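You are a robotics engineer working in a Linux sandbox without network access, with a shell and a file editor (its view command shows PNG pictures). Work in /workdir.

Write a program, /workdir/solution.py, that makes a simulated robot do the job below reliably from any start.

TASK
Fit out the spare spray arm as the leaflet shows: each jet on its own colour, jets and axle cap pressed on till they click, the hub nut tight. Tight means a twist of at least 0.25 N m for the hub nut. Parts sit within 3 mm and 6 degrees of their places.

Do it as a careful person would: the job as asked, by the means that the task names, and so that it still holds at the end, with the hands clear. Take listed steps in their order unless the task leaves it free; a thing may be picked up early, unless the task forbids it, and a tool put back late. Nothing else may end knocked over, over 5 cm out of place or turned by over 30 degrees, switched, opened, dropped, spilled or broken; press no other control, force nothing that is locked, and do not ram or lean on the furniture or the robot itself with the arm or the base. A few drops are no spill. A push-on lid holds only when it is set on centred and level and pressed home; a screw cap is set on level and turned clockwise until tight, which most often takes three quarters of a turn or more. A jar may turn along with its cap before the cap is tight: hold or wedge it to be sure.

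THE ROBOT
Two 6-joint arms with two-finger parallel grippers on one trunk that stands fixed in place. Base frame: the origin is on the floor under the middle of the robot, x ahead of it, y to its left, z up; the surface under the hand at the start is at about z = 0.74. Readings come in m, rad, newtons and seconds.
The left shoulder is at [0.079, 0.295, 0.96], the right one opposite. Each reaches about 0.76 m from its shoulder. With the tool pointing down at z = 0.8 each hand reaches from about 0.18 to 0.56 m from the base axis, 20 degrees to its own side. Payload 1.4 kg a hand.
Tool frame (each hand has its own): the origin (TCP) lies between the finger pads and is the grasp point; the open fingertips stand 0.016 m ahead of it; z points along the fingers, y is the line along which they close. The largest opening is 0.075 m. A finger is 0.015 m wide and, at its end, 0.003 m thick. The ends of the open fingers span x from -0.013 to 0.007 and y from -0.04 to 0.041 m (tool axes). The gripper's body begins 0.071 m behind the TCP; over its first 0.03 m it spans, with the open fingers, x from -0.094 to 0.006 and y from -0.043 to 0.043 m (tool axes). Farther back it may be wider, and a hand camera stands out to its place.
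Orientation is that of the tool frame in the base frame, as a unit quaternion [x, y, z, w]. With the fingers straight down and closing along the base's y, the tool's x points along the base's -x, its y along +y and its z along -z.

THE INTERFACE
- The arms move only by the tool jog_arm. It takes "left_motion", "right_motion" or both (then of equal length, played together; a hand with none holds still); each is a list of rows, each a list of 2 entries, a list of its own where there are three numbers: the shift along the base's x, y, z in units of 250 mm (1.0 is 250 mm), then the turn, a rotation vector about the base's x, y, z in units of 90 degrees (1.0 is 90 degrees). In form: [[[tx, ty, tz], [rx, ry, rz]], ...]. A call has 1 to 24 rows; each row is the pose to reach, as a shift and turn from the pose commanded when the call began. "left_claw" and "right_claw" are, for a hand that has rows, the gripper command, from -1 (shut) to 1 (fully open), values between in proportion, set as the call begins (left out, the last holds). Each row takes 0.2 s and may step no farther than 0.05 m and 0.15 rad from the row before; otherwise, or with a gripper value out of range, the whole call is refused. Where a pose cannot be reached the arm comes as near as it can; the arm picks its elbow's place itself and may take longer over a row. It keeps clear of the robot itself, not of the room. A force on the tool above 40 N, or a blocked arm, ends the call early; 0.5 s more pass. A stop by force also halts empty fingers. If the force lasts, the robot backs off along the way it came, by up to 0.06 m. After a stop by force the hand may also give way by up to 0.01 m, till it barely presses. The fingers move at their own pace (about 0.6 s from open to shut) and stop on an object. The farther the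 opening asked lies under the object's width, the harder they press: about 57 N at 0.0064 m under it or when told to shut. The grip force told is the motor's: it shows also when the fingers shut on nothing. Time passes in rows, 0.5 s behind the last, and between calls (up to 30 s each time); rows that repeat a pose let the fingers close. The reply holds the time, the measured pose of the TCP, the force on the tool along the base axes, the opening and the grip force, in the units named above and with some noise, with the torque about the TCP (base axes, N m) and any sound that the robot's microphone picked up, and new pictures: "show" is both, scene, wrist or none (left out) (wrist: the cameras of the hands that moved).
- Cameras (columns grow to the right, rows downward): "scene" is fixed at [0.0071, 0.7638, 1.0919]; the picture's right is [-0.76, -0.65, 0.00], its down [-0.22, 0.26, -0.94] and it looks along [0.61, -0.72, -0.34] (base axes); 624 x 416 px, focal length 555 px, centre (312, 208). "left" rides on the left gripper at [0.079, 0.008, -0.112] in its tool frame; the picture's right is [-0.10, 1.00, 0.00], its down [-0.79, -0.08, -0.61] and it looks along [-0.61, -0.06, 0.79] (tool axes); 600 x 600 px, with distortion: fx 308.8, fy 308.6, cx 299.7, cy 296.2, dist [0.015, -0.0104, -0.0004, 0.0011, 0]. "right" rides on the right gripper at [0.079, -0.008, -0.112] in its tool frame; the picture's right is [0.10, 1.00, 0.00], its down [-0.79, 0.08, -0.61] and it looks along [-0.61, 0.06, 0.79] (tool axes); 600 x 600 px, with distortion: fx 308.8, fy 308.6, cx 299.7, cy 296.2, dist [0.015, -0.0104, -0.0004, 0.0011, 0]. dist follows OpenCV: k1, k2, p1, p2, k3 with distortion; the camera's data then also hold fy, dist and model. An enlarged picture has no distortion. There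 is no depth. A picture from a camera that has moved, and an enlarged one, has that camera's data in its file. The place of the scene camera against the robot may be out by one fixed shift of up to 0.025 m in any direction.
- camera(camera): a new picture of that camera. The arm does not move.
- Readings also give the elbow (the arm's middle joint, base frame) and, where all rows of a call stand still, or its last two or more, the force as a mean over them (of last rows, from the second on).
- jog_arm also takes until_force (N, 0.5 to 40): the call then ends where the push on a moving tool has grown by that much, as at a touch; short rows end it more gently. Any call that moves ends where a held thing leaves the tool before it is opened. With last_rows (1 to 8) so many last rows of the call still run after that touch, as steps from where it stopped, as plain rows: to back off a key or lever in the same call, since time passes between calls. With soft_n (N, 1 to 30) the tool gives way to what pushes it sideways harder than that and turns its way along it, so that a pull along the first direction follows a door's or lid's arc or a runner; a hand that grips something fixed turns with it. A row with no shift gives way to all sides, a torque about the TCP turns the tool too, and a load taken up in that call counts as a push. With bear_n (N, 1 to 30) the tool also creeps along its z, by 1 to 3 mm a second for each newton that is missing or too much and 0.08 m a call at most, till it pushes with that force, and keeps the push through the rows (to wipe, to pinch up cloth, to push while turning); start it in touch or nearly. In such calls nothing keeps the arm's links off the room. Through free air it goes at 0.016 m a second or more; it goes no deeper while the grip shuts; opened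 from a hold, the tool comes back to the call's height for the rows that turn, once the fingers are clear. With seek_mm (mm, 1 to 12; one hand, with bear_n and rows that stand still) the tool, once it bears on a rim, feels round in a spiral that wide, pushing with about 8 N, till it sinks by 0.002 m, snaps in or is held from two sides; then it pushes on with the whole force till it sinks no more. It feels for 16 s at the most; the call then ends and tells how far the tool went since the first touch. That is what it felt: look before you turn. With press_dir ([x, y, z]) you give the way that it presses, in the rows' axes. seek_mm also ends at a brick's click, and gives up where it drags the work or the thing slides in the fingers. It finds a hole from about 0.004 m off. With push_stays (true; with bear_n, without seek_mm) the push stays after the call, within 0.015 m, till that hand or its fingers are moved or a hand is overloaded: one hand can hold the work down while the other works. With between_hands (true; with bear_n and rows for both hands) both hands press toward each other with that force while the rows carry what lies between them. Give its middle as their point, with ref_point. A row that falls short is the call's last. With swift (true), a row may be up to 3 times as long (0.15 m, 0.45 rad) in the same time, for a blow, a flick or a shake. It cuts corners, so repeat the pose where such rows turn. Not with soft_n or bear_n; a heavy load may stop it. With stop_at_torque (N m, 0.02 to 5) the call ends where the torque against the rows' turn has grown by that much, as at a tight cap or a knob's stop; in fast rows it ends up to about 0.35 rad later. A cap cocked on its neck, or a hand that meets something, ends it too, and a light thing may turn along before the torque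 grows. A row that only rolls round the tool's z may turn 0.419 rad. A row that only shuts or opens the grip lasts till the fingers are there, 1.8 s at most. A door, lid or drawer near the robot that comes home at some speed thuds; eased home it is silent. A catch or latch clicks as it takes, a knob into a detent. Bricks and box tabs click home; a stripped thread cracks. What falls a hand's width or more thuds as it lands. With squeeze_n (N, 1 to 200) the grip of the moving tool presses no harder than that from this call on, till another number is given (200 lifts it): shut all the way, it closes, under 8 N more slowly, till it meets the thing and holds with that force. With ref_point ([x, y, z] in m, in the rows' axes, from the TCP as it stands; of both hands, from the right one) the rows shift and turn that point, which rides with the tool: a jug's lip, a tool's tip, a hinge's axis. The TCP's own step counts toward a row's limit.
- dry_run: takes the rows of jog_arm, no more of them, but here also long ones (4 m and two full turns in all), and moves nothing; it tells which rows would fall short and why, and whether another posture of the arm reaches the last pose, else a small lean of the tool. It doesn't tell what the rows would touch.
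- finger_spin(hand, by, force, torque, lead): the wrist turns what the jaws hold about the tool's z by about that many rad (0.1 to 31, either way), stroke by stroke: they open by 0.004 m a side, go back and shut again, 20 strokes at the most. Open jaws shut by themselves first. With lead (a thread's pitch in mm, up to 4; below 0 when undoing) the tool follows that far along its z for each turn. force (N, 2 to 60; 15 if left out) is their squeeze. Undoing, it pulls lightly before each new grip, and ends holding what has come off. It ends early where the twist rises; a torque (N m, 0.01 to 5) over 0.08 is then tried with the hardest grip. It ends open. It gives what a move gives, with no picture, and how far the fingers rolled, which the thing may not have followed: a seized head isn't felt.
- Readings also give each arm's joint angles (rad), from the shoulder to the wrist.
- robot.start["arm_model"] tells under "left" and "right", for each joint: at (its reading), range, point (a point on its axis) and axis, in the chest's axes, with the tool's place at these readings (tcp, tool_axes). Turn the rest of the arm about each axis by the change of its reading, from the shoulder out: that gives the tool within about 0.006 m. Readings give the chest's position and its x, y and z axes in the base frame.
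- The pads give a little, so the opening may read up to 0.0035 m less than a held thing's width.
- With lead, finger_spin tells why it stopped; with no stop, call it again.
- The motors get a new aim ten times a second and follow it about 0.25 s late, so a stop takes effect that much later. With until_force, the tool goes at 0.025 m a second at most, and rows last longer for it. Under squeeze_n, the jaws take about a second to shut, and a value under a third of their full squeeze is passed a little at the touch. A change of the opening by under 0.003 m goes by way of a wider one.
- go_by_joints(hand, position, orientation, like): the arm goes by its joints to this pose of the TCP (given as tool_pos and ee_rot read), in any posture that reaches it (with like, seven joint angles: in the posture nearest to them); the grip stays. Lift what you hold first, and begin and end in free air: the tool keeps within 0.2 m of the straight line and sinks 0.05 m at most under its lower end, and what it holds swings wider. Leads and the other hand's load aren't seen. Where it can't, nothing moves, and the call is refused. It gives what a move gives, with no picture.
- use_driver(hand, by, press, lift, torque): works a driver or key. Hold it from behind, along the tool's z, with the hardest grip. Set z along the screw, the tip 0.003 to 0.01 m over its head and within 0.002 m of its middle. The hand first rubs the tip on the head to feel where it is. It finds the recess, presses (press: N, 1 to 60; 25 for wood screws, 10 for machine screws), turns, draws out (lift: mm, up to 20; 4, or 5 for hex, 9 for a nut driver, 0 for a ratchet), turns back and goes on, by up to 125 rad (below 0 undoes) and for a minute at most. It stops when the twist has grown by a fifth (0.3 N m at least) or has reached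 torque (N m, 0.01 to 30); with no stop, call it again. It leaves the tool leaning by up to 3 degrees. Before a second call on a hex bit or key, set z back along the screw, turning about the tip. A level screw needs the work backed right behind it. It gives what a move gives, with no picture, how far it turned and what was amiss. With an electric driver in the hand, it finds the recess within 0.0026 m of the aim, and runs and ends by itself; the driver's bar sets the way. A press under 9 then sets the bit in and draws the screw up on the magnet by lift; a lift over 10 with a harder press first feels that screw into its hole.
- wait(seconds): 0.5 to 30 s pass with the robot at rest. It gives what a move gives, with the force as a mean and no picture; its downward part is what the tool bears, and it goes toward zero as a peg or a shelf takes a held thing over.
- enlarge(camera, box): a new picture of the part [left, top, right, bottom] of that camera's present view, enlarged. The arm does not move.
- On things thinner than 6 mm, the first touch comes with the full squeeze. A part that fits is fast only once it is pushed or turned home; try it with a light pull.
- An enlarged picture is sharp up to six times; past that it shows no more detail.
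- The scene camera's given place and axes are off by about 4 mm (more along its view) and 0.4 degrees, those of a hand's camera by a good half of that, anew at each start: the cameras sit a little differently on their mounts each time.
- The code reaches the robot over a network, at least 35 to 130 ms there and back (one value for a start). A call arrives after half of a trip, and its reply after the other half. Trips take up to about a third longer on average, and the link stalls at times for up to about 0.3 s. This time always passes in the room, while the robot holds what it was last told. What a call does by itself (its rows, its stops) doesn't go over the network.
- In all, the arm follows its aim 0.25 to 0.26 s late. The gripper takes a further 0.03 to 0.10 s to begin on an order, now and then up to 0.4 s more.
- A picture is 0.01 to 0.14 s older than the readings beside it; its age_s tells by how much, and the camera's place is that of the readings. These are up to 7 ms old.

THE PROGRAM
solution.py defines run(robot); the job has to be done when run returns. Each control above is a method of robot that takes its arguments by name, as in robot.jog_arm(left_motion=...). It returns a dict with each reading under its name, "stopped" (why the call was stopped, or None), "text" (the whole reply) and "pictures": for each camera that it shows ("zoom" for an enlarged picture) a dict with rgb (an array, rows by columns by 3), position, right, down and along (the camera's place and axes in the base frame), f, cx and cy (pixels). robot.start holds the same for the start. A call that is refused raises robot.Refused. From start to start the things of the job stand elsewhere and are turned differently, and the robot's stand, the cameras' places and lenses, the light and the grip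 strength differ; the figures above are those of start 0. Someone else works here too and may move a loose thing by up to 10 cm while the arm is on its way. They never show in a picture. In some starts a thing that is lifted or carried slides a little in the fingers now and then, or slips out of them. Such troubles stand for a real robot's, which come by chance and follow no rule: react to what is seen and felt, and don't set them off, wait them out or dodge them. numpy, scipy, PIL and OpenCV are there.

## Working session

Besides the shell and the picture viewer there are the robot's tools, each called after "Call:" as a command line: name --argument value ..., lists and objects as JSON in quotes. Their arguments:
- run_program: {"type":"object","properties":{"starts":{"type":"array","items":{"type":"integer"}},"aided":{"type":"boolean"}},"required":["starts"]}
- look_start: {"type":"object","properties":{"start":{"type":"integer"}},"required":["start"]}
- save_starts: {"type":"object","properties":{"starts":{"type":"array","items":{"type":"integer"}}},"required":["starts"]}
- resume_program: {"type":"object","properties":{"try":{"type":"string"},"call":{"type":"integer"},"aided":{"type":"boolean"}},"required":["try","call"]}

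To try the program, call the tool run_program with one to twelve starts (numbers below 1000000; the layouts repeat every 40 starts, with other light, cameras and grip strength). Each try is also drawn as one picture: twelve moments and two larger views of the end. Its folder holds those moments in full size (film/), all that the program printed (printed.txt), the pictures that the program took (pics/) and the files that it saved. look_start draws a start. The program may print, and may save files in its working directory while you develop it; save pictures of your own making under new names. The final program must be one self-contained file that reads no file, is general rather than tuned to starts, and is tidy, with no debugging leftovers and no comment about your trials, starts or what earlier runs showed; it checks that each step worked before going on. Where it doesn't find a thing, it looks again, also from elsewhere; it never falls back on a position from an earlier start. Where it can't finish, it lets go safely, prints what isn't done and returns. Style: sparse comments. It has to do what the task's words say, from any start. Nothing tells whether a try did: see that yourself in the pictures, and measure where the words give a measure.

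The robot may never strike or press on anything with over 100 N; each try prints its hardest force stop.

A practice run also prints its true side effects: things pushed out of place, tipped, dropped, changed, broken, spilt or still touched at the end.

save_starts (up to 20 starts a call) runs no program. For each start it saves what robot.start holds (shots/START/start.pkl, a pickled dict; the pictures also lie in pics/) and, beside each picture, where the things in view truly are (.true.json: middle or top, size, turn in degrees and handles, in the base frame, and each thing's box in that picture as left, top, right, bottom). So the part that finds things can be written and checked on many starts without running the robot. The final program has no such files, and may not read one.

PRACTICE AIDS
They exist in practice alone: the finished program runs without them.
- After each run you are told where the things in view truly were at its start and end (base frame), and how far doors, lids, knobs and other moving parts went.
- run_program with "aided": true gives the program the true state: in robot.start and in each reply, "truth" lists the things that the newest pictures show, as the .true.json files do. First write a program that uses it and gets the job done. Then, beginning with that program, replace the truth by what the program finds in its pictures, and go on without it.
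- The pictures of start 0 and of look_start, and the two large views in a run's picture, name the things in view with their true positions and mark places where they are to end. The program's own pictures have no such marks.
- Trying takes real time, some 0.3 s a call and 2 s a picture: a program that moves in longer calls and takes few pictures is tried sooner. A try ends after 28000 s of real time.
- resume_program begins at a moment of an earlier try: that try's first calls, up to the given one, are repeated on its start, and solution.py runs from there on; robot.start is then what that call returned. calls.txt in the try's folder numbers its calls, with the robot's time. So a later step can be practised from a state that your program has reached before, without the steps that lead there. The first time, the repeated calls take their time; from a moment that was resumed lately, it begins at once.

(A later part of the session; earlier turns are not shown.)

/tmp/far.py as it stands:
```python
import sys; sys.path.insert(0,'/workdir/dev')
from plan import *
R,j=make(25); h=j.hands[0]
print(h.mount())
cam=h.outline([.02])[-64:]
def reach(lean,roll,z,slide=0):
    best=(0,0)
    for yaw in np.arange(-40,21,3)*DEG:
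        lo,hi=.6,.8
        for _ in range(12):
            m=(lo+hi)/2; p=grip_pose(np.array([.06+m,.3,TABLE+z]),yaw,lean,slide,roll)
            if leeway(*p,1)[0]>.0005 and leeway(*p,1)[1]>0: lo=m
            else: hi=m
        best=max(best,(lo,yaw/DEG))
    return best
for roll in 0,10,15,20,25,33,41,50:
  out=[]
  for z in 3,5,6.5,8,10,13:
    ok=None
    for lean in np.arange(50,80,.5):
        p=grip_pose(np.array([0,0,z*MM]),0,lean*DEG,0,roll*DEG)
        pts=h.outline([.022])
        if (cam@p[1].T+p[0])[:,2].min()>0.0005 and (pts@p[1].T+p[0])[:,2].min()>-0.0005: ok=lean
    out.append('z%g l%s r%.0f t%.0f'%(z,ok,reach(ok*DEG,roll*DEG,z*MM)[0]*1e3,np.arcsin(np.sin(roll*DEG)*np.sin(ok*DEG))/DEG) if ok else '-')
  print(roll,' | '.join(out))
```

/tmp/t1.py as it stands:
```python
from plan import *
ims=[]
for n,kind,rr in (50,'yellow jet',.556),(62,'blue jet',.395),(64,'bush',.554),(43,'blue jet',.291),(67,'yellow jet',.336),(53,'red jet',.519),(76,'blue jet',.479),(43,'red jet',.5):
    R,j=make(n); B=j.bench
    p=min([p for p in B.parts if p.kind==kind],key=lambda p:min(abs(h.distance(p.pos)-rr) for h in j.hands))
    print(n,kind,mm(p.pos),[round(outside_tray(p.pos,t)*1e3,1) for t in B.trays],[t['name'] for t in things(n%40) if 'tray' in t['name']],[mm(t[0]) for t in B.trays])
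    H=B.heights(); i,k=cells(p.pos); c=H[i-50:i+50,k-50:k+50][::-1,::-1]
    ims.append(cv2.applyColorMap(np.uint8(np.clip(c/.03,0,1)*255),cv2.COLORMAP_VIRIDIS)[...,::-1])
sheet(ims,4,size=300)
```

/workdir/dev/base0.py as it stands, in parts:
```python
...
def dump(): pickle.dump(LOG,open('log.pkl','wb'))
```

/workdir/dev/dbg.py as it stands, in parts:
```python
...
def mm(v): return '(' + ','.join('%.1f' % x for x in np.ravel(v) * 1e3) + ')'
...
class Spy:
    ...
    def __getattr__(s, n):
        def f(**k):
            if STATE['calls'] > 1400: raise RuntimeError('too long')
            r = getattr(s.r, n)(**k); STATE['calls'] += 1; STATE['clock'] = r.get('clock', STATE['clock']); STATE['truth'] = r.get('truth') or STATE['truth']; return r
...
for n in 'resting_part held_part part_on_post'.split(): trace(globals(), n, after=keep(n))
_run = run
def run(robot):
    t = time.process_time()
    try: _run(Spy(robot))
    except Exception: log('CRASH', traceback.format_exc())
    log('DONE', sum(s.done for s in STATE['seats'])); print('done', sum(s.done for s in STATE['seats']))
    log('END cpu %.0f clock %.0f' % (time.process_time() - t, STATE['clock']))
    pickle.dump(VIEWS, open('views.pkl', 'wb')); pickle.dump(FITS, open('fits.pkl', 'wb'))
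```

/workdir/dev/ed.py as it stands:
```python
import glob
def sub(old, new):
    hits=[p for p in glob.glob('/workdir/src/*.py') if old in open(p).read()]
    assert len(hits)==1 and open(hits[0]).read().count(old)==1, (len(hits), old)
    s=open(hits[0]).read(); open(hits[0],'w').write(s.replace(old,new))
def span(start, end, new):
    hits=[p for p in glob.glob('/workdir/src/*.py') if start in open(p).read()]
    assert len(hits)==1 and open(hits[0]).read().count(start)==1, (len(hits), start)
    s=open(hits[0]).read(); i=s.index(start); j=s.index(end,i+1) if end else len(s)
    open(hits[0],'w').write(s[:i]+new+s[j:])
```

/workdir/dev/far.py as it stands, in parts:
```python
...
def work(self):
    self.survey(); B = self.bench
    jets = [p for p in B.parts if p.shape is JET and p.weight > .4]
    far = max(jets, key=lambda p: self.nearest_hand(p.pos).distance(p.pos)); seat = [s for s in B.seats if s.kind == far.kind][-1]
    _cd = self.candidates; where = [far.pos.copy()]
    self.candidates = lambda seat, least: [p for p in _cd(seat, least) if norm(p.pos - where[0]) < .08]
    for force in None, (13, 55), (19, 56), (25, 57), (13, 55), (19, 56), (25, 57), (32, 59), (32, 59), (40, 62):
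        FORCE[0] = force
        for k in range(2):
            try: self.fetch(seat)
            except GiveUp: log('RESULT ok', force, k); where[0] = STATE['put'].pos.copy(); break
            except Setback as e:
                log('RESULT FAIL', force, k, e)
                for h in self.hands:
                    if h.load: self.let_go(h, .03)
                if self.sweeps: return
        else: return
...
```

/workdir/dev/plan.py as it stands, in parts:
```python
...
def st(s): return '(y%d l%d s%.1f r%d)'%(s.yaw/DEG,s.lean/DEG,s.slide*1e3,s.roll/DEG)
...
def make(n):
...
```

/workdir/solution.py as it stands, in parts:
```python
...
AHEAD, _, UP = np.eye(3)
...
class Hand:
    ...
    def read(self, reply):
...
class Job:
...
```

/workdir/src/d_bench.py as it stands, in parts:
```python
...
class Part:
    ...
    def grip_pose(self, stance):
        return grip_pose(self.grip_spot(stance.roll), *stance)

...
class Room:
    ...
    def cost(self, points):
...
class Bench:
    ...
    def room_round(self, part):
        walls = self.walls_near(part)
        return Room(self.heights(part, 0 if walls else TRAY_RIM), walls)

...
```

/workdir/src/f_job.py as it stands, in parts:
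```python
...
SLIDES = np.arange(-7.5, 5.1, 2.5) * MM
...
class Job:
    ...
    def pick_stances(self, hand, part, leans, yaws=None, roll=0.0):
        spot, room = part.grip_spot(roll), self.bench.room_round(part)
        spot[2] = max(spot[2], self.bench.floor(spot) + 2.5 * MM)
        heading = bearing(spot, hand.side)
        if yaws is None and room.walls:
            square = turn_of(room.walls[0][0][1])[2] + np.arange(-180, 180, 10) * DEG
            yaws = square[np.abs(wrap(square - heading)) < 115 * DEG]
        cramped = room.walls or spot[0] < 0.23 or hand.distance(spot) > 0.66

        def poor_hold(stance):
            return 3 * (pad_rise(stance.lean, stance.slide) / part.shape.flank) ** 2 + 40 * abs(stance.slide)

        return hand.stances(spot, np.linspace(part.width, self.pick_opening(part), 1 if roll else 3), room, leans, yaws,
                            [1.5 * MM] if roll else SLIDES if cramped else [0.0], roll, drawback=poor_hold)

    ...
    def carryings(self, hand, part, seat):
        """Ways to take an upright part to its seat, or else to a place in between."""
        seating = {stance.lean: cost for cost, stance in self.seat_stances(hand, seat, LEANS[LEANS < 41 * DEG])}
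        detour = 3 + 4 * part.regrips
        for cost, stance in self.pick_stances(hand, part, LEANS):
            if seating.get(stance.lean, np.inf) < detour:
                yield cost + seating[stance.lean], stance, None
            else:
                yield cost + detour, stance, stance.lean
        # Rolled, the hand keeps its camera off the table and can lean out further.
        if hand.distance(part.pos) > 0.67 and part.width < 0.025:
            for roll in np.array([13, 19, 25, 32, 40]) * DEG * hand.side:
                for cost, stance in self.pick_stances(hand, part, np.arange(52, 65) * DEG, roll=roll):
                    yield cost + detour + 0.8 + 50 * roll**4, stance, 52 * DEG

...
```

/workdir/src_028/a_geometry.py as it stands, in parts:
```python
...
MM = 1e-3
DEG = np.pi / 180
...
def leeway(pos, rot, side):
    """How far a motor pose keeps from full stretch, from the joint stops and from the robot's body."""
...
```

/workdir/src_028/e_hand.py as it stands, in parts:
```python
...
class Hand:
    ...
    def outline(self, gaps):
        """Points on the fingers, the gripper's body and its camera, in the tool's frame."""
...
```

Call:
run_program --starts '[105,25,65,145,185,225,265,305]' --aided true

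```text
start 105: the program ran to its end; ended at 209 s after 98 calls; force stops 0; side effects: none; picture: runs/030_start105/film.png
truly, at the start (base frame, m): spare spray arm middle [0.515, -0.163, 0.766], turned -90.0 degrees; hub seal middle [0.454, 0.137, 0.755], turned -90.0 degrees; bearing bush middle [0.674, 0.072, 0.746], turned -174.0 degrees; thrust washer middle [0.529, -0.46, 0.754], turned -90.0 degrees; spray disc middle [0.42, -0.543, 0.751], turned -68.0 degrees; red spray jet middle [0.731, 0.227, 0.748], turned 167.0 degrees; blue spray jet middle [0.75, 0.117, 0.748], turned -3.0 degrees; yellow spray jet middle [0.621, -0.347, 0.748], turned 69.0 degrees; blue spray jet middle [0.581, 0.218, 0.752], turned -176.0 degrees; yellow spray jet middle [0.352, -0.044, 0.748], turned 83.0 degrees; blue spray jet middle [0.655, -0.401, 0.748], turned -176.0 degrees; red spray jet middle [0.328, 0.246, 0.748], turned 118.0 degrees; hub nut middle [0.332, 0.022, 0.748], turned -16.0 degrees; axle cap middle [0.337, -0.343, 0.748], turned -152.0 degrees; green glass cloth middle [0.476, 0.39, 0.764], its own corners [[0.521, 0.433, 0.743], [0.487, 0.328, 0.741], [0.533, 0.345, 0.773], [0.449, 0.5, 0.741]], 20% lying open; grey narrow tray middle [0.489, 0.173, 0.747], turned -90.0 degrees
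truly, at the end (base frame, m): spare spray arm middle [0.515, -0.163, 0.766], turned -90.0 degrees; hub seal middle [0.454, 0.137, 0.755], turned -90.0 degrees; bearing bush middle [0.674, 0.072, 0.746], turned -174.0 degrees; thrust washer middle [0.529, -0.46, 0.754], turned -90.0 degrees; spray disc middle [0.42, -0.543, 0.751], turned -68.0 degrees; red spray jet middle [0.731, 0.227, 0.748], turned 167.0 degrees; blue spray jet middle [0.765, 0.134, 0.748], turned -11.0 degrees; yellow spray jet middle [0.621, -0.347, 0.748], turned 69.0 degrees; blue spray jet middle [0.581, 0.218, 0.752], turned -176.0 degrees; yellow spray jet middle [0.352, -0.044, 0.748], turned 83.0 degrees; blue spray jet middle [0.655, -0.401, 0.748], turned -176.0 degrees; hub nut middle [0.332, 0.022, 0.748], turned -16.0 degrees; axle cap middle [0.337, -0.343, 0.748], turned -152.0 degrees; beige narrow tray middle [0.489, -0.498, 0.747], turned -90.0 degrees; green glass cloth middle [0.476, 0.39, 0.764], its own corners [[0.521, 0.433, 0.743], [0.487, 0.328, 0.741], [0.533, 0.345, 0.773], [0.449, 0.5, 0.741]], 20% lying open; red tea towel middle [0.509, -0.69, 0.76], its own corners [[0.392, -0.695, 0.741], [0.483, -0.73, 0.741], [0.637, -0.639, 0.741], [0.544, -0.72, 0.774]], 17% lying open
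done 0

start 25: the program ran to its end; ended at 326 s after 237 calls; force stops 0; side effects: none; picture: runs/030_start25/film.png
truly, at the start (base frame, m): spare spray arm middle [0.515, -0.163, 0.766], turned -90.0 degrees; hub seal middle [0.454, 0.137, 0.755], turned -90.0 degrees; bearing bush middle [0.674, 0.072, 0.746], turned -174.0 degrees; thrust washer middle [0.529, -0.46, 0.754], turned -90.0 degrees; spray disc middle [0.42, -0.543, 0.751], turned -68.0 degrees; red spray jet middle [0.731, 0.227, 0.748], turned 167.0 degrees; blue spray jet middle [0.75, 0.117, 0.748], turned -3.0 degrees; yellow spray jet middle [0.621, -0.347, 0.748], turned 69.0 degrees; blue spray jet middle [0.581, 0.218, 0.752], turned -176.0 degrees; yellow spray jet middle [0.352, -0.044, 0.748], turned 83.0 degrees; blue spray jet middle [0.655, -0.401, 0.748], turned -176.0 degrees; red spray jet middle [0.328, 0.246, 0.748], turned 118.0 degrees; hub nut middle [0.332, 0.022, 0.748], turned -16.0 degrees; axle cap middle [0.337, -0.343, 0.748], turned -152.0 degrees; green glass cloth middle [0.476, 0.39, 0.764], its own corners [[0.521, 0.433, 0.743], [0.487, 0.328, 0.741], [0.533, 0.345, 0.773], [0.449, 0.5, 0.741]], 20% lying open; beige narrow tray middle [0.489, -0.498, 0.747], turned -90.0 degrees
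truly, at the end (base frame, m): spare spray arm middle [0.515, -0.163, 0.766], turned -90.0 degrees; hub seal middle [0.454, 0.137, 0.755], turned -90.0 degrees; bearing bush middle [0.674, 0.072, 0.746], turned -174.0 degrees; thrust washer middle [0.529, -0.46, 0.754], turned -90.0 degrees; spray disc middle [0.42, -0.543, 0.751], turned -68.0 degrees; red spray jet middle [0.731, 0.227, 0.748], turned 167.0 degrees; blue spray jet middle [0.414, -0.007, 0.748], turned 7.0 degrees; yellow spray jet middle [0.621, -0.347, 0.748], turned 69.0 degrees; blue spray jet middle [0.581, 0.218, 0.752], turned -176.0 degrees; yellow spray jet middle [0.352, -0.044, 0.748], turned 83.0 degrees; blue spray jet middle [0.655, -0.401, 0.748], turned -176.0 degrees; hub nut middle [0.332, 0.022, 0.748], turned -16.0 degrees; axle cap middle [0.337, -0.343, 0.748], turned -152.0 degrees; beige narrow tray middle [0.489, -0.498, 0.747], turned -90.0 degrees; red tea towel middle [0.509, -0.69, 0.76], its own corners [[0.392, -0.695, 0.741], [0.483, -0.73, 0.741], [0.637, -0.639, 0.741], [0.544, -0.72, 0.774]], 17% lying open
done 0

start 65: the program ran to its end; ended at 442 s after 298 calls; force stops 0; side effects: none; picture: runs/030_start65/film.png
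truly, at the start (base frame, m): spare spray arm middle [0.515, -0.163, 0.766], turned -90.0 degrees; hub seal middle [0.454, 0.137, 0.755], turned -90.0 degrees; bearing bush middle [0.674, 0.072, 0.746], turned -174.0 degrees; thrust washer middle [0.529, -0.46, 0.754], turned -90.0 degrees; spray disc middle [0.42, -0.543, 0.751], turned -68.0 degrees; red spray jet middle [0.731, 0.227, 0.748], turned 167.0 degrees; blue spray jet middle [0.75, 0.117, 0.748], turned -3.0 degrees; yellow spray jet middle [0.621, -0.347, 0.748], turned 69.0 degrees; blue spray jet middle [0.581, 0.218, 0.752], turned -176.0 degrees; yellow spray jet middle [0.352, -0.044, 0.748], turned 83.0 degrees; blue spray jet middle [0.655, -0.401, 0.748], turned -176.0 degrees; red spray jet middle [0.328, 0.246, 0.748], turned 118.0 degrees; hub nut middle [0.332, 0.022, 0.748], turned -16.0 degrees; axle cap middle [0.337, -0.343, 0.748], turned -152.0 degrees; green glass cloth middle [0.476, 0.39, 0.764], its own corners [[0.521, 0.433, 0.743], [0.487, 0.328, 0.741], [0.533, 0.345, 0.773], [0.449, 0.5, 0.741]], 20% lying open; grey narrow tray middle [0.489, 0.173, 0.747], turned -90.0 degrees
truly, at the end (base frame, m): spare spray arm middle [0.515, -0.163, 0.766], turned -90.0 degrees; hub seal middle [0.454, 0.137, 0.755], turned -90.0 degrees; bearing bush middle [0.674, 0.072, 0.746], turned -174.0 degrees; thrust washer middle [0.529, -0.46, 0.754], turned -90.0 degrees; spray disc middle [0.42, -0.543, 0.751], turned -68.0 degrees; red spray jet middle [0.731, 0.227, 0.748], turned 167.0 degrees; blue spray jet middle [0.423, -0.018, 0.748], turned 128.0 degrees; yellow spray jet middle [0.621, -0.347, 0.748], turned 69.0 degrees; blue spray jet middle [0.581, 0.218, 0.752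], turned -176.0 degrees; yellow spray jet middle [0.352, -0.044, 0.748], turned 83.0 degrees; blue spray jet middle [0.655, -0.401, 0.748], turned -176.0 degrees; hub nut middle [0.332, 0.022, 0.748], turned -16.0 degrees; axle cap middle [0.337, -0.343, 0.748], turned -152.0 degrees; beige narrow tray middle [0.489, -0.498, 0.747], turned -90.0 degrees; red tea towel middle [0.509, -0.69, 0.76], its own corners [[0.392, -0.695, 0.741], [0.483, -0.73, 0.741], [0.637, -0.639, 0.741], [0.544, -0.72, 0.774]], 17% lying open
done 0

start 145: the program ran to its end; ended at 310 s after 217 calls; force stops 0; side effects: none; picture: runs/030_start145/film.png
truly, at the start (base frame, m): spare spray arm middle [0.515, -0.163, 0.766], turned -90.0 degrees; hub seal middle [0.454, 0.137, 0.755], turned -90.0 degrees; bearing bush middle [0.674, 0.072, 0.746], turned -174.0 degrees; thrust washer middle [0.529, -0.46, 0.754], turned -90.0 degrees; spray disc middle [0.42, -0.543, 0.751], turned -68.0 degrees; red spray jet middle [0.731, 0.227, 0.748], turned 167.0 degrees; blue spray jet middle [0.75, 0.117, 0.748], turned -3.0 degrees; yellow spray jet middle [0.621, -0.347, 0.748], turned 69.0 degrees; blue spray jet middle [0.581, 0.218, 0.752], turned -176.0 degrees; yellow spray jet middle [0.352, -0.044, 0.748], turned 83.0 degrees; blue spray jet middle [0.655, -0.401, 0.748], turned -176.0 degrees; red spray jet middle [0.328, 0.246, 0.748], turned 118.0 degrees; hub nut middle [0.332, 0.022, 0.748], turned -16.0 degrees; axle cap middle [0.337, -0.343, 0.748], turned -152.0 degrees; green glass cloth middle [0.476, 0.39, 0.764], its own corners [[0.521, 0.433, 0.743], [0.487, 0.328, 0.741], [0.533, 0.345, 0.773], [0.449, 0.5, 0.741]], 20% lying open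; grey narrow tray middle [0.489, 0.173, 0.747], turned -90.0 degrees
truly, at the end (base frame, m): spare spray arm middle [0.515, -0.163, 0.766], turned -90.0 degrees; hub seal middle [0.454, 0.137, 0.755], turned -90.0 degrees; bearing bush middle [0.674, 0.072, 0.746], turned -174.0 degrees; thrust washer middle [0.529, -0.46, 0.754], turned -90.0 degrees; spray disc middle [0.42, -0.543, 0.751], turned -68.0 degrees; red spray jet middle [0.731, 0.227, 0.748], turned 167.0 degrees; blue spray jet middle [0.436, 0.001, 0.748], turned 17.0 degrees; yellow spray jet middle [0.621, -0.347, 0.748], turned 69.0 degrees; blue spray jet middle [0.581, 0.218, 0.752], turned -176.0 degrees; yellow spray jet middle [0.352, -0.044, 0.748], turned 83.0 degrees; blue spray jet middle [0.655, -0.401, 0.748], turned -176.0 degrees; hub nut middle [0.332, 0.022, 0.748], turned -16.0 degrees; axle cap middle [0.337, -0.343, 0.748], turned -152.0 degrees; beige narrow tray middle [0.489, -0.498, 0.747], turned -90.0 degrees; green glass cloth middle [0.476, 0.39, 0.764], its own corners [[0.521, 0.433, 0.743], [0.487, 0.328, 0.741], [0.533, 0.345, 0.773], [0.449, 0.5, 0.741]], 20% lying open; red tea towel middle [0.509, -0.69, 0.76], its own corners [[0.392, -0.695, 0.741], [0.483, -0.73, 0.741], [0.637, -0.639, 0.741], [0.544, -0.72, 0.774]], 17% lying open
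done 0

start 185: the program ran to its end; ended at 481 s after 313 calls; force stops 1, the hardest at 40 N; side effects: none; picture: runs/030_start185/film.png
truly, at the start (base frame, m): spare spray arm middle [0.515, -0.163, 0.766], turned -90.0 degrees; hub seal middle [0.454, 0.137, 0.755], turned -90.0 degrees; bearing bush middle [0.674, 0.072, 0.746], turned -174.0 degrees; thrust washer middle [0.529, -0.46, 0.754], turned -90.0 degrees; spray disc middle [0.42, -0.543, 0.751], turned -68.0 degrees; red spray jet middle [0.731, 0.227, 0.748], turned 167.0 degrees; blue spray jet middle [0.75, 0.117, 0.748], turned -3.0 degrees; yellow spray jet middle [0.621, -0.347, 0.748], turned 69.0 degrees; blue spray jet middle [0.581, 0.218, 0.752], turned -176.0 degrees; yellow spray jet middle [0.352, -0.044, 0.748], turned 83.0 degrees; blue spray jet middle [0.655, -0.401, 0.748], turned -176.0 degrees; red spray jet middle [0.328, 0.246, 0.748], turned 118.0 degrees; hub nut middle [0.332, 0.022, 0.748], turned -16.0 degrees; axle cap middle [0.337, -0.343, 0.748], turned -152.0 degrees; green glass cloth middle [0.476, 0.39, 0.764], its own corners [[0.521, 0.433, 0.743], [0.487, 0.328, 0.741], [0.533, 0.345, 0.773], [0.449, 0.5, 0.741]], 20% lying open; beige narrow tray middle [0.489, -0.498, 0.747], turned -90.0 degrees
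truly, at the end (base frame, m): spare spray arm middle [0.515, -0.163, 0.766], turned -90.0 degrees; hub seal middle [0.454, 0.137, 0.755], turned -90.0 degrees; bearing bush middle [0.674, 0.072, 0.746], turned -174.0 degrees; thrust washer middle [0.529, -0.46, 0.754], turned -90.0 degrees; spray disc middle [0.42, -0.543, 0.751], turned -68.0 degrees; red spray jet middle [0.731, 0.227, 0.748], turned 167.0 degrees; blue spray jet middle [0.351, -0.282, 0.748], turned 69.0 degrees; yellow spray jet middle [0.621, -0.347, 0.748], turned 69.0 degrees; blue spray jet middle [0.581, 0.218, 0.752], turned -176.0 degrees; yellow spray jet middle [0.352, -0.044, 0.748], turned 83.0 degrees; blue spray jet middle [0.655, -0.401, 0.748], turned -176.0 degrees; red spray jet middle [0.328, 0.246, 0.748], turned 118.0 degrees; hub nut middle [0.332, 0.022, 0.748], turned -16.0 degrees; axle cap middle [0.337, -0.343, 0.748], turned -152.0 degrees; beige narrow tray middle [0.489, -0.498, 0.747], turned -90.0 degrees; green glass cloth middle [0.476, 0.39, 0.764], its own corners [[0.521, 0.433, 0.743], [0.487, 0.328, 0.741], [0.533, 0.345, 0.773], [0.449, 0.5, 0.741]], 20% lying open
done 0

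start 225: the program ran to its end; ended at 283 s after 135 calls; force stops 0; side effects: none; picture: runs/030_start225/film.png
truly, at the start (base frame, m): spare spray arm middle [0.515, -0.163, 0.766], turned -90.0 degrees; hub seal middle [0.454, 0.137, 0.755], turned -90.0 degrees; bearing bush middle [0.674, 0.072, 0.746], turned -174.0 degrees; thrust washer middle [0.529, -0.46, 0.754], turned -90.0 degrees; spray disc middle [0.42, -0.543, 0.751], turned -68.0 degrees; red spray jet middle [0.731, 0.227, 0.748], turned 167.0 degrees; blue spray jet middle [0.75, 0.117, 0.748], turned -3.0 degrees; blue spray jet middle [0.581, 0.218, 0.752], turned -176.0 degrees; yellow spray jet middle [0.352, -0.044, 0.748], turned 83.0 degrees; blue spray jet middle [0.655, -0.401, 0.748], turned -176.0 degrees; red spray jet middle [0.328, 0.246, 0.748], turned 118.0 degrees; hub nut middle [0.332, 0.022, 0.748], turned -16.0 degrees; axle cap middle [0.337, -0.343, 0.748], turned -152.0 degrees; green glass cloth middle [0.476, 0.39, 0.764], its own corners [[0.521, 0.433, 0.743], [0.487, 0.328, 0.741], [0.533, 0.345, 0.773], [0.449, 0.5, 0.741]], 20% lying open; grey narrow tray middle [0.489, 0.173, 0.747], turned -90.0 degrees; beige narrow tray middle [0.489, -0.498, 0.747], turned -90.0 degrees
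truly, at the end (base frame, m): spare spray arm middle [0.487, -0.149, 0.766], turned -93.0 degrees; hub seal middle [0.454, 0.137, 0.755], turned -90.0 degrees; bearing bush middle [0.674, 0.072, 0.746], turned -174.0 degrees; thrust washer middle [0.529, -0.46, 0.754], turned -90.0 degrees; spray disc middle [0.42, -0.543, 0.751], turned -68.0 degrees; red spray jet middle [0.731, 0.227, 0.748], turned 167.0 degrees; blue spray jet middle [0.781, 0.261, 0.748], turned -30.0 degrees; yellow spray jet middle [0.621, -0.347, 0.748], turned 69.0 degrees; blue spray jet middle [0.581, 0.218, 0.752], turned -176.0 degrees; yellow spray jet middle [0.352, -0.044, 0.748], turned 83.0 degrees; blue spray jet middle [0.655, -0.401, 0.748], turned -176.0 degrees; red spray jet middle [0.328, 0.246, 0.748], turned 118.0 degrees; hub nut middle [0.332, 0.022, 0.748], turned -16.0 degrees; axle cap middle [0.337, -0.343, 0.748], turned -152.0 degrees; beige narrow tray middle [0.489, -0.498, 0.747], turned -90.0 degrees; green glass cloth middle [0.476, 0.39, 0.764], its own corners [[0.521, 0.433, 0.743], [0.487, 0.328, 0.741], [0.533, 0.345, 0.773], [0.449, 0.5, 0.741]], 20% lying open
done 0

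start 265: the program ran to its end; ended at 549 s after 331 calls; force stops 1, the hardest at 40 N; side effects: none; picture: runs/030_start265/film.png
truly, at the start (base frame, m): spare spray arm middle [0.515, -0.163, 0.766], turned -90.0 degrees; hub seal middle [0.454, 0.137, 0.755], turned -90.0 degrees; bearing bush middle [0.674, 0.072, 0.746], turned -174.0 degrees; thrust washer middle [0.529, -0.46, 0.754], turned -90.0 degrees; spray disc middle [0.42, -0.543, 0.751], turned -68.0 degrees; red spray jet middle [0.731, 0.227, 0.748], turned 167.0 degrees; blue spray jet middle [0.75, 0.117, 0.748], turned -3.0 degrees; yellow spray jet middle [0.621, -0.347, 0.748], turned 69.0 degrees; blue spray jet middle [0.581, 0.218, 0.752], turned -176.0 degrees; yellow spray jet middle [0.352, -0.044, 0.748], turned 83.0 degrees; blue spray jet middle [0.655, -0.401, 0.748], turned -176.0 degrees; red spray jet middle [0.328, 0.246, 0.748], turned 118.0 degrees; hub nut middle [0.332, 0.022, 0.748], turned -16.0 degrees; axle cap middle [0.337, -0.343, 0.748], turned -152.0 degrees; green glass cloth middle [0.476, 0.39, 0.764], its own corners [[0.521, 0.433, 0.743], [0.487, 0.328, 0.741], [0.533, 0.345, 0.773], [0.449, 0.5, 0.741]], 20% lying open; beige narrow tray middle [0.489, -0.498, 0.747], turned -90.0 degrees
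truly, at the end (base frame, m): spare spray arm middle [0.515, -0.163, 0.766], turned -90.0 degrees; hub seal middle [0.454, 0.137, 0.755], turned -90.0 degrees; bearing bush middle [0.674, 0.072, 0.746], turned -174.0 degrees; thrust washer middle [0.529, -0.46, 0.754], turned -90.0 degrees; spray disc middle [0.42, -0.543, 0.751], turned -68.0 degrees; red spray jet middle [0.731, 0.227, 0.748], turned 167.0 degrees; blue spray jet middle [0.411, -0.005, 0.748], turned -172.0 degrees; yellow spray jet middle [0.621, -0.347, 0.748], turned 69.0 degrees; yellow spray jet middle [0.349, -0.042, 0.748], turned 83.0 degrees; blue spray jet middle [0.655, -0.401, 0.748], turned -176.0 degrees; hub nut middle [0.332, 0.022, 0.748], turned -16.0 degrees; axle cap middle [0.337, -0.343, 0.748], turned -152.0 degrees; grey narrow tray middle [0.489, 0.173, 0.747], turned -90.0 degrees; beige narrow tray middle [0.489, -0.498, 0.747], turned -90.0 degrees; red tea towel middle [0.509, -0.69, 0.76], its own corners [[0.392, -0.695, 0.741], [0.483, -0.73, 0.741], [0.637, -0.639, 0.741], [0.544, -0.72, 0.774]], 17% lying open; green glass cloth middle [0.476, 0.39, 0.764], its own corners [[0.521, 0.433, 0.743], [0.487, 0.328, 0.741], [0.533, 0.345, 0.773], [0.449, 0.5, 0.741]], 20% lying open
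done 0

start 305: the program ran to its end; ended at 358 s after 253 calls; force stops 0; side effects: none; picture: runs/030_start305/film.png
truly, at the start (base frame, m): spare spray arm middle [0.515, -0.163, 0.766], turned -90.0 degrees; hub seal middle [0.454, 0.137, 0.755], turned -90.0 degrees; bearing bush middle [0.674, 0.072, 0.746], turned -174.0 degrees; thrust washer middle [0.529, -0.46, 0.754], turned -90.0 degrees; spray disc middle [0.42, -0.543, 0.751], turned -68.0 degrees; red spray jet middle [0.731, 0.227, 0.748], turned 167.0 degrees; blue spray jet middle [0.75, 0.117, 0.748], turned -3.0 degrees; yellow spray jet middle [0.621, -0.347, 0.748], turned 69.0 degrees; blue spray jet middle [0.581, 0.218, 0.752], turned -176.0 degrees; yellow spray jet middle [0.352, -0.044, 0.748], turned 83.0 degrees; blue spray jet middle [0.655, -0.401, 0.748], turned -176.0 degrees; red spray jet middle [0.328, 0.246, 0.748], turned 118.0 degrees; hub nut middle [0.332, 0.022, 0.748], turned -16.0 degrees; axle cap middle [0.337, -0.343, 0.748], turned -152.0 degrees; green glass cloth middle [0.476, 0.39, 0.764], its own corners [[0.521, 0.433, 0.743], [0.487, 0.328, 0.741], [0.533, 0.345, 0.773], [0.449, 0.5, 0.741]], 20% lying open; beige narrow tray middle [0.489, -0.498, 0.747], turned -90.0 degrees
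truly, at the end (base frame, m): spare spray arm middle [0.515, -0.163, 0.766], turned -90.0 degrees; hub seal middle [0.454, 0.137, 0.755], turned -90.0 degrees; bearing bush middle [0.674, 0.072, 0.746], turned -174.0 degrees; thrust washer middle [0.529, -0.46, 0.754], turned -90.0 degrees; spray disc middle [0.42, -0.543, 0.751], turned -68.0 degrees; red spray jet middle [0.731, 0.227, 0.748], turned 167.0 degrees; blue spray jet middle [0.419, -0.003, 0.748], turned 57.0 degrees; yellow spray jet middle [0.621, -0.347, 0.748], turned 69.0 degrees; blue spray jet middle [0.581, 0.218, 0.752], turned -176.0 degrees; yellow spray jet middle [0.352, -0.044, 0.748], turned 83.0 degrees; blue spray jet middle [0.655, -0.401, 0.748], turned -176.0 degrees; red spray jet middle [0.328, 0.246, 0.748], turned 118.0 degrees; hub nut middle [0.332, 0.022, 0.748], turned -16.0 degrees; axle cap middle [0.337, -0.343, 0.748], turned -152.0 degrees; beige narrow tray middle [0.489, -0.498, 0.747], turned -90.0 degrees; green glass cloth middle [0.476, 0.39, 0.764], its own corners [[0.521, 0.433, 0.743], [0.487, 0.328, 0.741], [0.533, 0.345, 0.773], [0.449, 0.5, 0.741]], 20% lying open
done 0
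```

```bash
cd /workdir; for d in runs/030_*; do echo "== $d"; grep -E ">pick|^RESULT|^!" $d/log.txt | sed -E 's/>pick (.) blue jet\(([0-9]*)[^,]*,(-?[0-9]*)[^)]*\) w1.00 /\1 \2,\3/; s/ t[0-9]* c[0-9]*//; s/RESULT ok.*/ok;/; s/RESULT FAIL [^a-z]*(one . )?/FAIL /; s/the blue jet is //; s/ s1.5//' | cut -c1-150 | tr '\n' ' '; echo; done
```

```text
== runs/030_start105
L 746,117(y-45 l60 r32) FAIL not in the fingers L 759,129(y-34 l60 r32) FAIL not in the fingers 
== runs/030_start145
L 747,119(y-15 l56 r19) ok; L 413,-3(y-31 l55 r13) ok; L 413,-4(y-31 l56 r19) ok; L 414,-4(y-21 l57 r25) ok; L 411,-5(y-31 l55 r13) ok; L 414,-2(y-31 l56 r19) ok; L 414,-3(y-21 l57 r25) ok; L 409,-0(y-11 l59 r32) FAIL not in the fingers R 410,14(y52 l59 r-32) FAIL not in the fingers 
== runs/030_start185
L 746,118(y-5 l57 r25) ok; L 412,-2(y-31 l55 r13) ok; L 414,-4(y-21 l56 r19) ok; L 413,-4(y-21 l57 r25) ok; L 413,-4(y-31 l55 r13) ok; L 416,-4(y-20 l56 r19) ok; L 409,-2(y-21 l57 r25) ok; L 410,-3(y-11 l59 r32) FAIL not in the fingers >pick L blue jet(380.1,13.9,749.6)(0.07,-1.00,0.07) w1.00 (y-86 l-10 s0.0 r0) ok; L 407,30(y-8 l59 r32) ! l 347.3 n1 (402.3,26.8,767.1) (-23.4,60.5) lag(5.9,-2.8,10.1) (-1.2,-2.3,0.9) F(-1.5,0.9,0.6) M(-0.04,-0.10,-0.02) gap(15.1)  stopped in row 1 (left ok; R 411,33(y3 l62 r-40) ! r 400.4 n1 (394.8,-132.1,776.6) (15.8,51.7) lag(0.9,0.8,5.7) (-0.1,0.3,-0.7) F(0.5,1.4,-3.8) M(0.05,-0.05,0.03) gap(0.0)  stopped in row 1 (right ha FAIL not in the fingers FAIL no blue jet is to be seen 
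== runs/030_start225
L 746,117(y-45 l60 r32) FAIL not in the fingers FAIL no blue jet is to be seen 
== runs/030_start25
L 747,119(y-15 l55 r19) ok; L 416,-5(y-21 l55 r13) ok; L 414,-4(y-21 l56 r19) ok; L 413,-3(y-21 l57 r25) ok; L 412,-4(y-31 l55 r13) ok; L 417,-4(y-20 l56 r19) ok; L 414,-4(y-21 l57 r25) ok; L 412,-4(y-21 l59 r32) ok; L 411,-5(y-21 l59 r32) ok; L 409,-6(y-11 l62 r40) ok; 
== runs/030_start265
L 747,116(y-45 l60 r32) ! l 118.0 n39 (679.4,89.1,804.6) (-57.5,57.5) lag(274.2,90.0,35.0) (-4.5,-5.4,-26.8) F(-9.2,1.6,1.6) M(0.02,-0.01,0.02) gap(0.0)  stopped in row 12 (l FAIL not in the fingers >pick L blue jet(686.6,108.6,755.3)(-0.00,0.00,-1.00) w1.00 (y-47 l48 s0.0 r0) ok; >pick L blue jet(411.1,12.3,748.8)(0.73,0.68,-0.00) w1.00 (y43 l-15 s0.0 r0) ok; L 408,28(y-28 l56 r19) ok; L 414,-2(y-20 l57 r25) ok; L 414,-5(y-31 l55 r13) ok; L 413,-3(y-31 l56 r19) ok; L 415,-4(y-31 l57 r25) ok; L 414,-3(y-21 l59 r32) FAIL not in the fingers R 429,14(y10 l59 r-32) ok; R 407,-127(y16 l59 r-32) FAIL not in the fingers L 408,-137(y-21 l59 r32) ! l 491.0 n1 (402.3,-138.0,765.5) (-37.5,60.2) lag(5.3,-2.5,9.1) (-1.4,-1.8,0.6) F(-1.5,2.2,-1.0) M(-0.02,-0.04,-0.07) gap(12.8)  stopped in row 1 (le ok; R 413,7(y41 l62 r-40) FAIL the fingers came down on something beside the blue jet 
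== runs/030_start305
L 746,118(y-15 l56 r19) ok; L 413,-5(y-31 l55 r13) ok; L 416,-5(y-31 l56 r19) ok; L 416,-3(y-20 l57 r25) ok; L 413,-6(y-31 l55 r13) ok; L 415,-4(y-31 l56 r19) ok; L 416,-3(y-20 l57 r25) ok; L 413,-4(y-31 l59 r32) ok; L 412,-5(y-31 l59 r32) ok; L 411,-4(y-11 l62 r40) FAIL not in the fingers R 412,5(y41 l62 r-40) FAIL not in the fingers 
== runs/030_start65
L 745,116(y-45 l59 r25) ok; L 412,-1(y-31 l55 r13) ok; L 415,-2(y-20 l56 r19) ok; L 414,-2(y-21 l57 r25) ok; L 414,-3(y-31 l55 r13) ok; L 411,-1(y-21 l56 r19) ok; L 415,-2(y-20 l57 r25) ok; L 413,-1(y-21 l59 r32) FAIL not in the fingers >pick L blue jet(366.9,12.9,749.1)(0.46,-0.89,0.07) w1.00 (y-63 l-5 s0.0 r0) ok; L 408,33(y-7 l59 r32) ok; R 409,-1(y41 l62 r-40) FAIL not in the fingers R 411,-7(y30 l62 r-40) FAIL not in the fingers 
```

```bash
cd /workdir/dev; grep -o "arm=self.calibration.*" dbg.py | cut -c1-400; cat t1.py | head -30; ls; for s in 105 225 265 25; do grep -E "^survey" ../runs/030_start$s/log.txt | grep -oE "[a-z ]+\((5[5-9]|6|7)[0-9.]*,[0-9][0-9.]*,[0-9.]*\) w[0-9.]*|\]\[\([0-9.,]*\)" | tr '\n' ' '; grep -m2 plan_pick ../runs/030_start$s/log.txt | cut -c1-150; done
```

```text
arm=self.calibration.arm_pose(), seats=[s.filled and s.level for s in STATE.get('seats', [])], load=self.load and (self.load.kind, self.load.pos, self.load.axis)))
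from rec import *
import time
def known_at(run,i):
    k={}
    for d in load(run)[:i+1]:
        for t in d['truth']: k[t['name']]=t
    return k
def sp(p): return p and '%s %s ax%s w%.2f'%(p.kind,mm(p.middle()),p.axis,p.weight)
if __name__=='__main__':
  for i in 81,82,83,84:
    run='014_start22'; k=known_at(run,i); B,to=bench_at(run,i,k); v=view(run,i); t=time.time()
    print(i,'dist' in v.d['pic'],[sp(p) for p in B.sightings(v,'bush') if p.kind=='bush'],mm(to(k['bearing bush']['centre'])),k['bearing bush']['tilt'],'%.1fs'%(time.time()-t))
  run='014_start33'; F=pickle.load(open(f'/workdir/runs/{run}/fits.pkl','rb'))
  for f in [f for f in F if f[0]=='resting_part'][:4]:
    i=f[1]; k=known_at(run,i); B,to=bench_at(run,i,k); v=view(run,i)
    print(i,f[2],f[3] is not None and mm(f[3]),f[5],sp(B.find_resting(v,f[2],f[6][0])),[mm(to(t['centre'])) for t in load(run)[i]['truth'] if t['name']==NAME[f[2]]])
armrec.py
av.py
ba.pkl
ba.py
base0.py
bias.py
body.py
body2.py
col.py
dbg.py
dbg0.py
drop.py
e1.py
e10.py
e11.py
e12.py
e2.py
e3.py
e4.py
e5.py
e6.py
e7.py
e8.py
e9.py
ed.py
ev.sh
exam.py
far.py
fing.py
fv.py
kerr.py
kin0.py
lg.sh
lib.py
outl.py
plan.py
plan2.py
prof.py
rec.py
rf.py
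sheet.py
stale.py
stiff.py
sum.sh
t1.py
t2.py
t3.py
t4.py
t5.py
t6.py
tight.py
tr.py
truth.py
vis0.py
vw.py
 blue jet(578.6,222.0,742.1) w0.90  red jet(726.7,230.1,740.4) w0.88  bush(669.9,75.0,741.0) w0.86  blue jet(745.2,122.3,740.0) w0.81 ][(484.4,174.4,740.0) plan_pick blue jet(745.2,122.3,740.0) w0.81 seat[blue jet -97] = [L (y-15 l55 s1.5 r13) 0.908] 
plan_pick blue jet(746.8,117.9,738.8) w1.00 seat[blue jet -97] [L (y-15 l55 s1.5 r13)] = [L (y-35 l58 s1.5 r32) 0.908] 
 blue jet(747.1,121.4,739.9) w0.94  red jet(727.6,231.7,739.8) w0.92  blue jet(579.5,222.1,742.5) w0.89  bush(669.8,71.6,741.0) w0.88 ][(485.7,172.9,740.0) ][(1.8,3.8,0.2) plan_pick blue jet(747.1,121.4,739.9) w0.94 seat[blue jet -97] = [L (y-15 l55 s1.5 r13) 0.908] 
plan_pick blue jet(747.1,119.9,739.3) w1.00 seat[blue jet -97] [L (y-15 l55 s1.5 r13)] = [L (y-45 l60 s1.5 r32) 0.908] 
 red jet(729.5,229.8,739.7) w0.93  blue jet(579.7,222.1,742.6) w0.93  blue jet(747.8,119.5,740.2) w0.88  bush(671.1,77.4,740.2) w0.85  bush(714.2,6.0,740.1) w0.25 ][(486.8,174.2,740.0) plan_pick blue jet(747.8,119.5,740.2) w0.88 seat[blue jet -97] = [L (y-45 l60 s1.5 r32) 0.908] 
plan_pick blue jet(747.0,116.5,739.7) w1.00 seat[blue jet -97] [L (y-45 l60 s1.5 r32)] = [L (y-45 l60 s1.5 r32) 0.908] 
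 blue jet(578.6,220.9,742.5) w0.93  red jet(728.0,229.2,739.9) w0.92  blue jet(747.2,118.7,740.0) w0.89  bush(670.0,75.9,739.9) w0.87  cap(731.8,24.6,740.1) w0.17 ][(483.8,171.6,740.0) plan_pick blue jet(747.2,118.7,740.0) w0.89 seat[blue jet -97] = [L (y-15 l55 s1.5 r25) 0.908] 
plan_pick blue jet(747.7,119.5,740.3) w1.00 seat[blue jet -97] [L (y-15 l55 s1.5 r25)] = [L (y-15 l55 s1.5 r19) 0.908] 
```

```bash
cd /workdir/dev; export OMP_NUM_THREADS=1; python3 - <<'EOF'
from ed import *
sub("np.array([13, 19, 25, 32, 40]) * DEG * hand.side","np.array([13, 19, 25]) * DEG * hand.side")
sub("np.arange(52, 65) * DEG, roll=roll","np.arange(52, 61) * DEG, roll=roll")
sub("detour + 0.8 + 50 * roll**4","detour + 0.7 + 5 * roll**2")
sub("[1.5 * MM] if roll else SLIDES","[1.5 * MM, 0.0, -1.5 * MM] if roll else SLIDES")
EOF
cat > /tmp/far2.py <<'EOF'
import sys; sys.path.insert(0,'/workdir/dev')
from plan import *
for n in range(25,25+40*10,40):
    R,j=make(n); h=j.hands[0]; B=j.bench
    p=max(B.parts,key=lambda p:p.pos[0]); p.pos+=[-.003,0,-.001]
    out=[]
    for c,s,_ in sorted(j.carryings(h,p,B.seats[5]),key=lambda c:c[0])[:3]:
        pose=p.grip_pose(s); out.append('%.1f %s room%.1f slack%.1f'%(c,st(s),B.room_round(p).cost(h.outline([.016])@pose[1].T+pose[0]),h.leeway(*pose)[0]*1e3))
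    print(n,mm(j.calibration.state[9:12]),' | '.join(out))
EOF
python3 /tmp/far2.py
```

```text
25 [15.4 -1.5 -0.6] 6.1 (y-14 l53 s0.0 r0) room0.0 slack14.1 | 6.1 (y-14 l51 s0.0 r0) room0.0 slack7.4 | 7.1 (y-14 l53 s0.0 r13) room0.1 slack14.7
65 [2.6 4.4 6.4] 8.1 (y-14 l55 s0.0 r13) room0.1 slack5.3 | 8.6 (y-14 l56 s1.5 r19) room0.6 slack7.1 | 8.7 (y-14 l54 s0.0 r13) room0.1 slack2.6
105 [ 5.4  7.  -6.4] 7.7 (y-14 l55 s0.0 r13) room0.1 slack8.1 | 7.9 (y-14 l53 s0.0 r0) room0.0 slack1.9 | 8.0 (y-14 l54 s0.0 r13) room0.1 slack5.2
145 [ 2.5  4.1 -3.8] 7.7 (y-14 l55 s0.0 r13) room0.1 slack7.8 | 8.2 (y-14 l54 s0.0 r13) room0.1 slack4.6 | 8.4 (y-14 l56 s1.5 r19) room0.6 slack10.0
185 [10.  -9.8 -0.5] 6.3 (y-14 l53 s0.0 r0) room0.0 slack10.1 | 6.9 (y-14 l51 s0.0 r0) room0.0 slack3.8 | 7.3 (y-14 l54 s0.0 r13) room0.1 slack14.0
225 [-4.8 -3.7  2.7] 8.7 (y-14 l56 s0.0 r19) room0.6 slack6.9 | 8.7 (y-14 l55 s0.0 r13) room0.1 slack2.9 | 9.3 (y-14 l55 s-1.5 r19) room0.1 slack5.3
265 [-10.3  -4.6   0.2] 10.5 (y-14 l56 s-1.5 r19) room0.1 slack2.2 | 10.5 (y-14 l57 s-1.5 r25) room0.6 slack5.8 | 10.9 (y-14 l56 s-1.5 r25) room0.6 slack3.0
305 [-1.7 -0.3  1.3] 8.5 (y-14 l55 s0.0 r13) room0.1 slack3.5 | 8.7 (y-14 l56 s0.0 r19) room0.6 slack6.8 | 9.2 (y-14 l55 s0.0 r19) room0.6 slack4.1
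345 [  4.1 -10.2   0.7] 7.0 (y-14 l53 s0.0 r0) room0.0 slack4.6 | 7.5 (y-14 l55 s0.0 r13) room0.1 slack11.3 | 7.5 (y-14 l54 s0.0 r13) room0.1 slack8.3
385 [ 7.5 -3.  -2.3] 6.5 (y-14 l53 s0.0 r0) room0.0 slack6.4 | 7.4 (y-14 l55 s0.0 r13) room0.1 slack13.2 | 7.4 (y-14 l54 s0.0 r13) room0.1 slack10.2
```

```bash
cd /workdir; python3 - <<'EOF'
s=open('dev/far.py').read()
s=s.replace("for force in None, (13, 55), (19, 56), (25, 57), (13, 55), (19, 56), (25, 57), (32, 59), (32, 59), (40, 62):","for force in None,:")
open('dev/far.py','w').write(s)
s=open('dev/dbg.py').read()
s=s.replace("_run = run\n","""_pp = Job.plan_pick
def plan_pick(self, part, seat, present=None):
    B = self.bench; PLANS.append(dict(call=STATE['calls'], state=self.calibration.state.copy(), trays=list(B.trays), part=B.parts.index(part), seat=B.seats.index(seat), parts=[(p.kind, p.pos, None if p.axis is UP else p.axis, p.weight) for p in B.parts], clutter=cv2.imencode('.png', (B.clutter * 800).astype(np.uint8))[1]))
    return _pp(self, part, seat, present)
Job.plan_pick = plan_pick; PLANS = []
_run = run
""").replace("pickle.dump(FITS, open('fits.pkl', 'wb'))","pickle.dump(FITS, open('fits.pkl', 'wb')); pickle.dump(PLANS, open('plans.pkl', 'wb'))")
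open('dev/dbg.py','w').write(s)
EOF
cat src/*.py dev/dbg.py dev/far.py | sed 's/> 1400: raise/> 130: raise/' > solution.py
```

```text
(no output)
```

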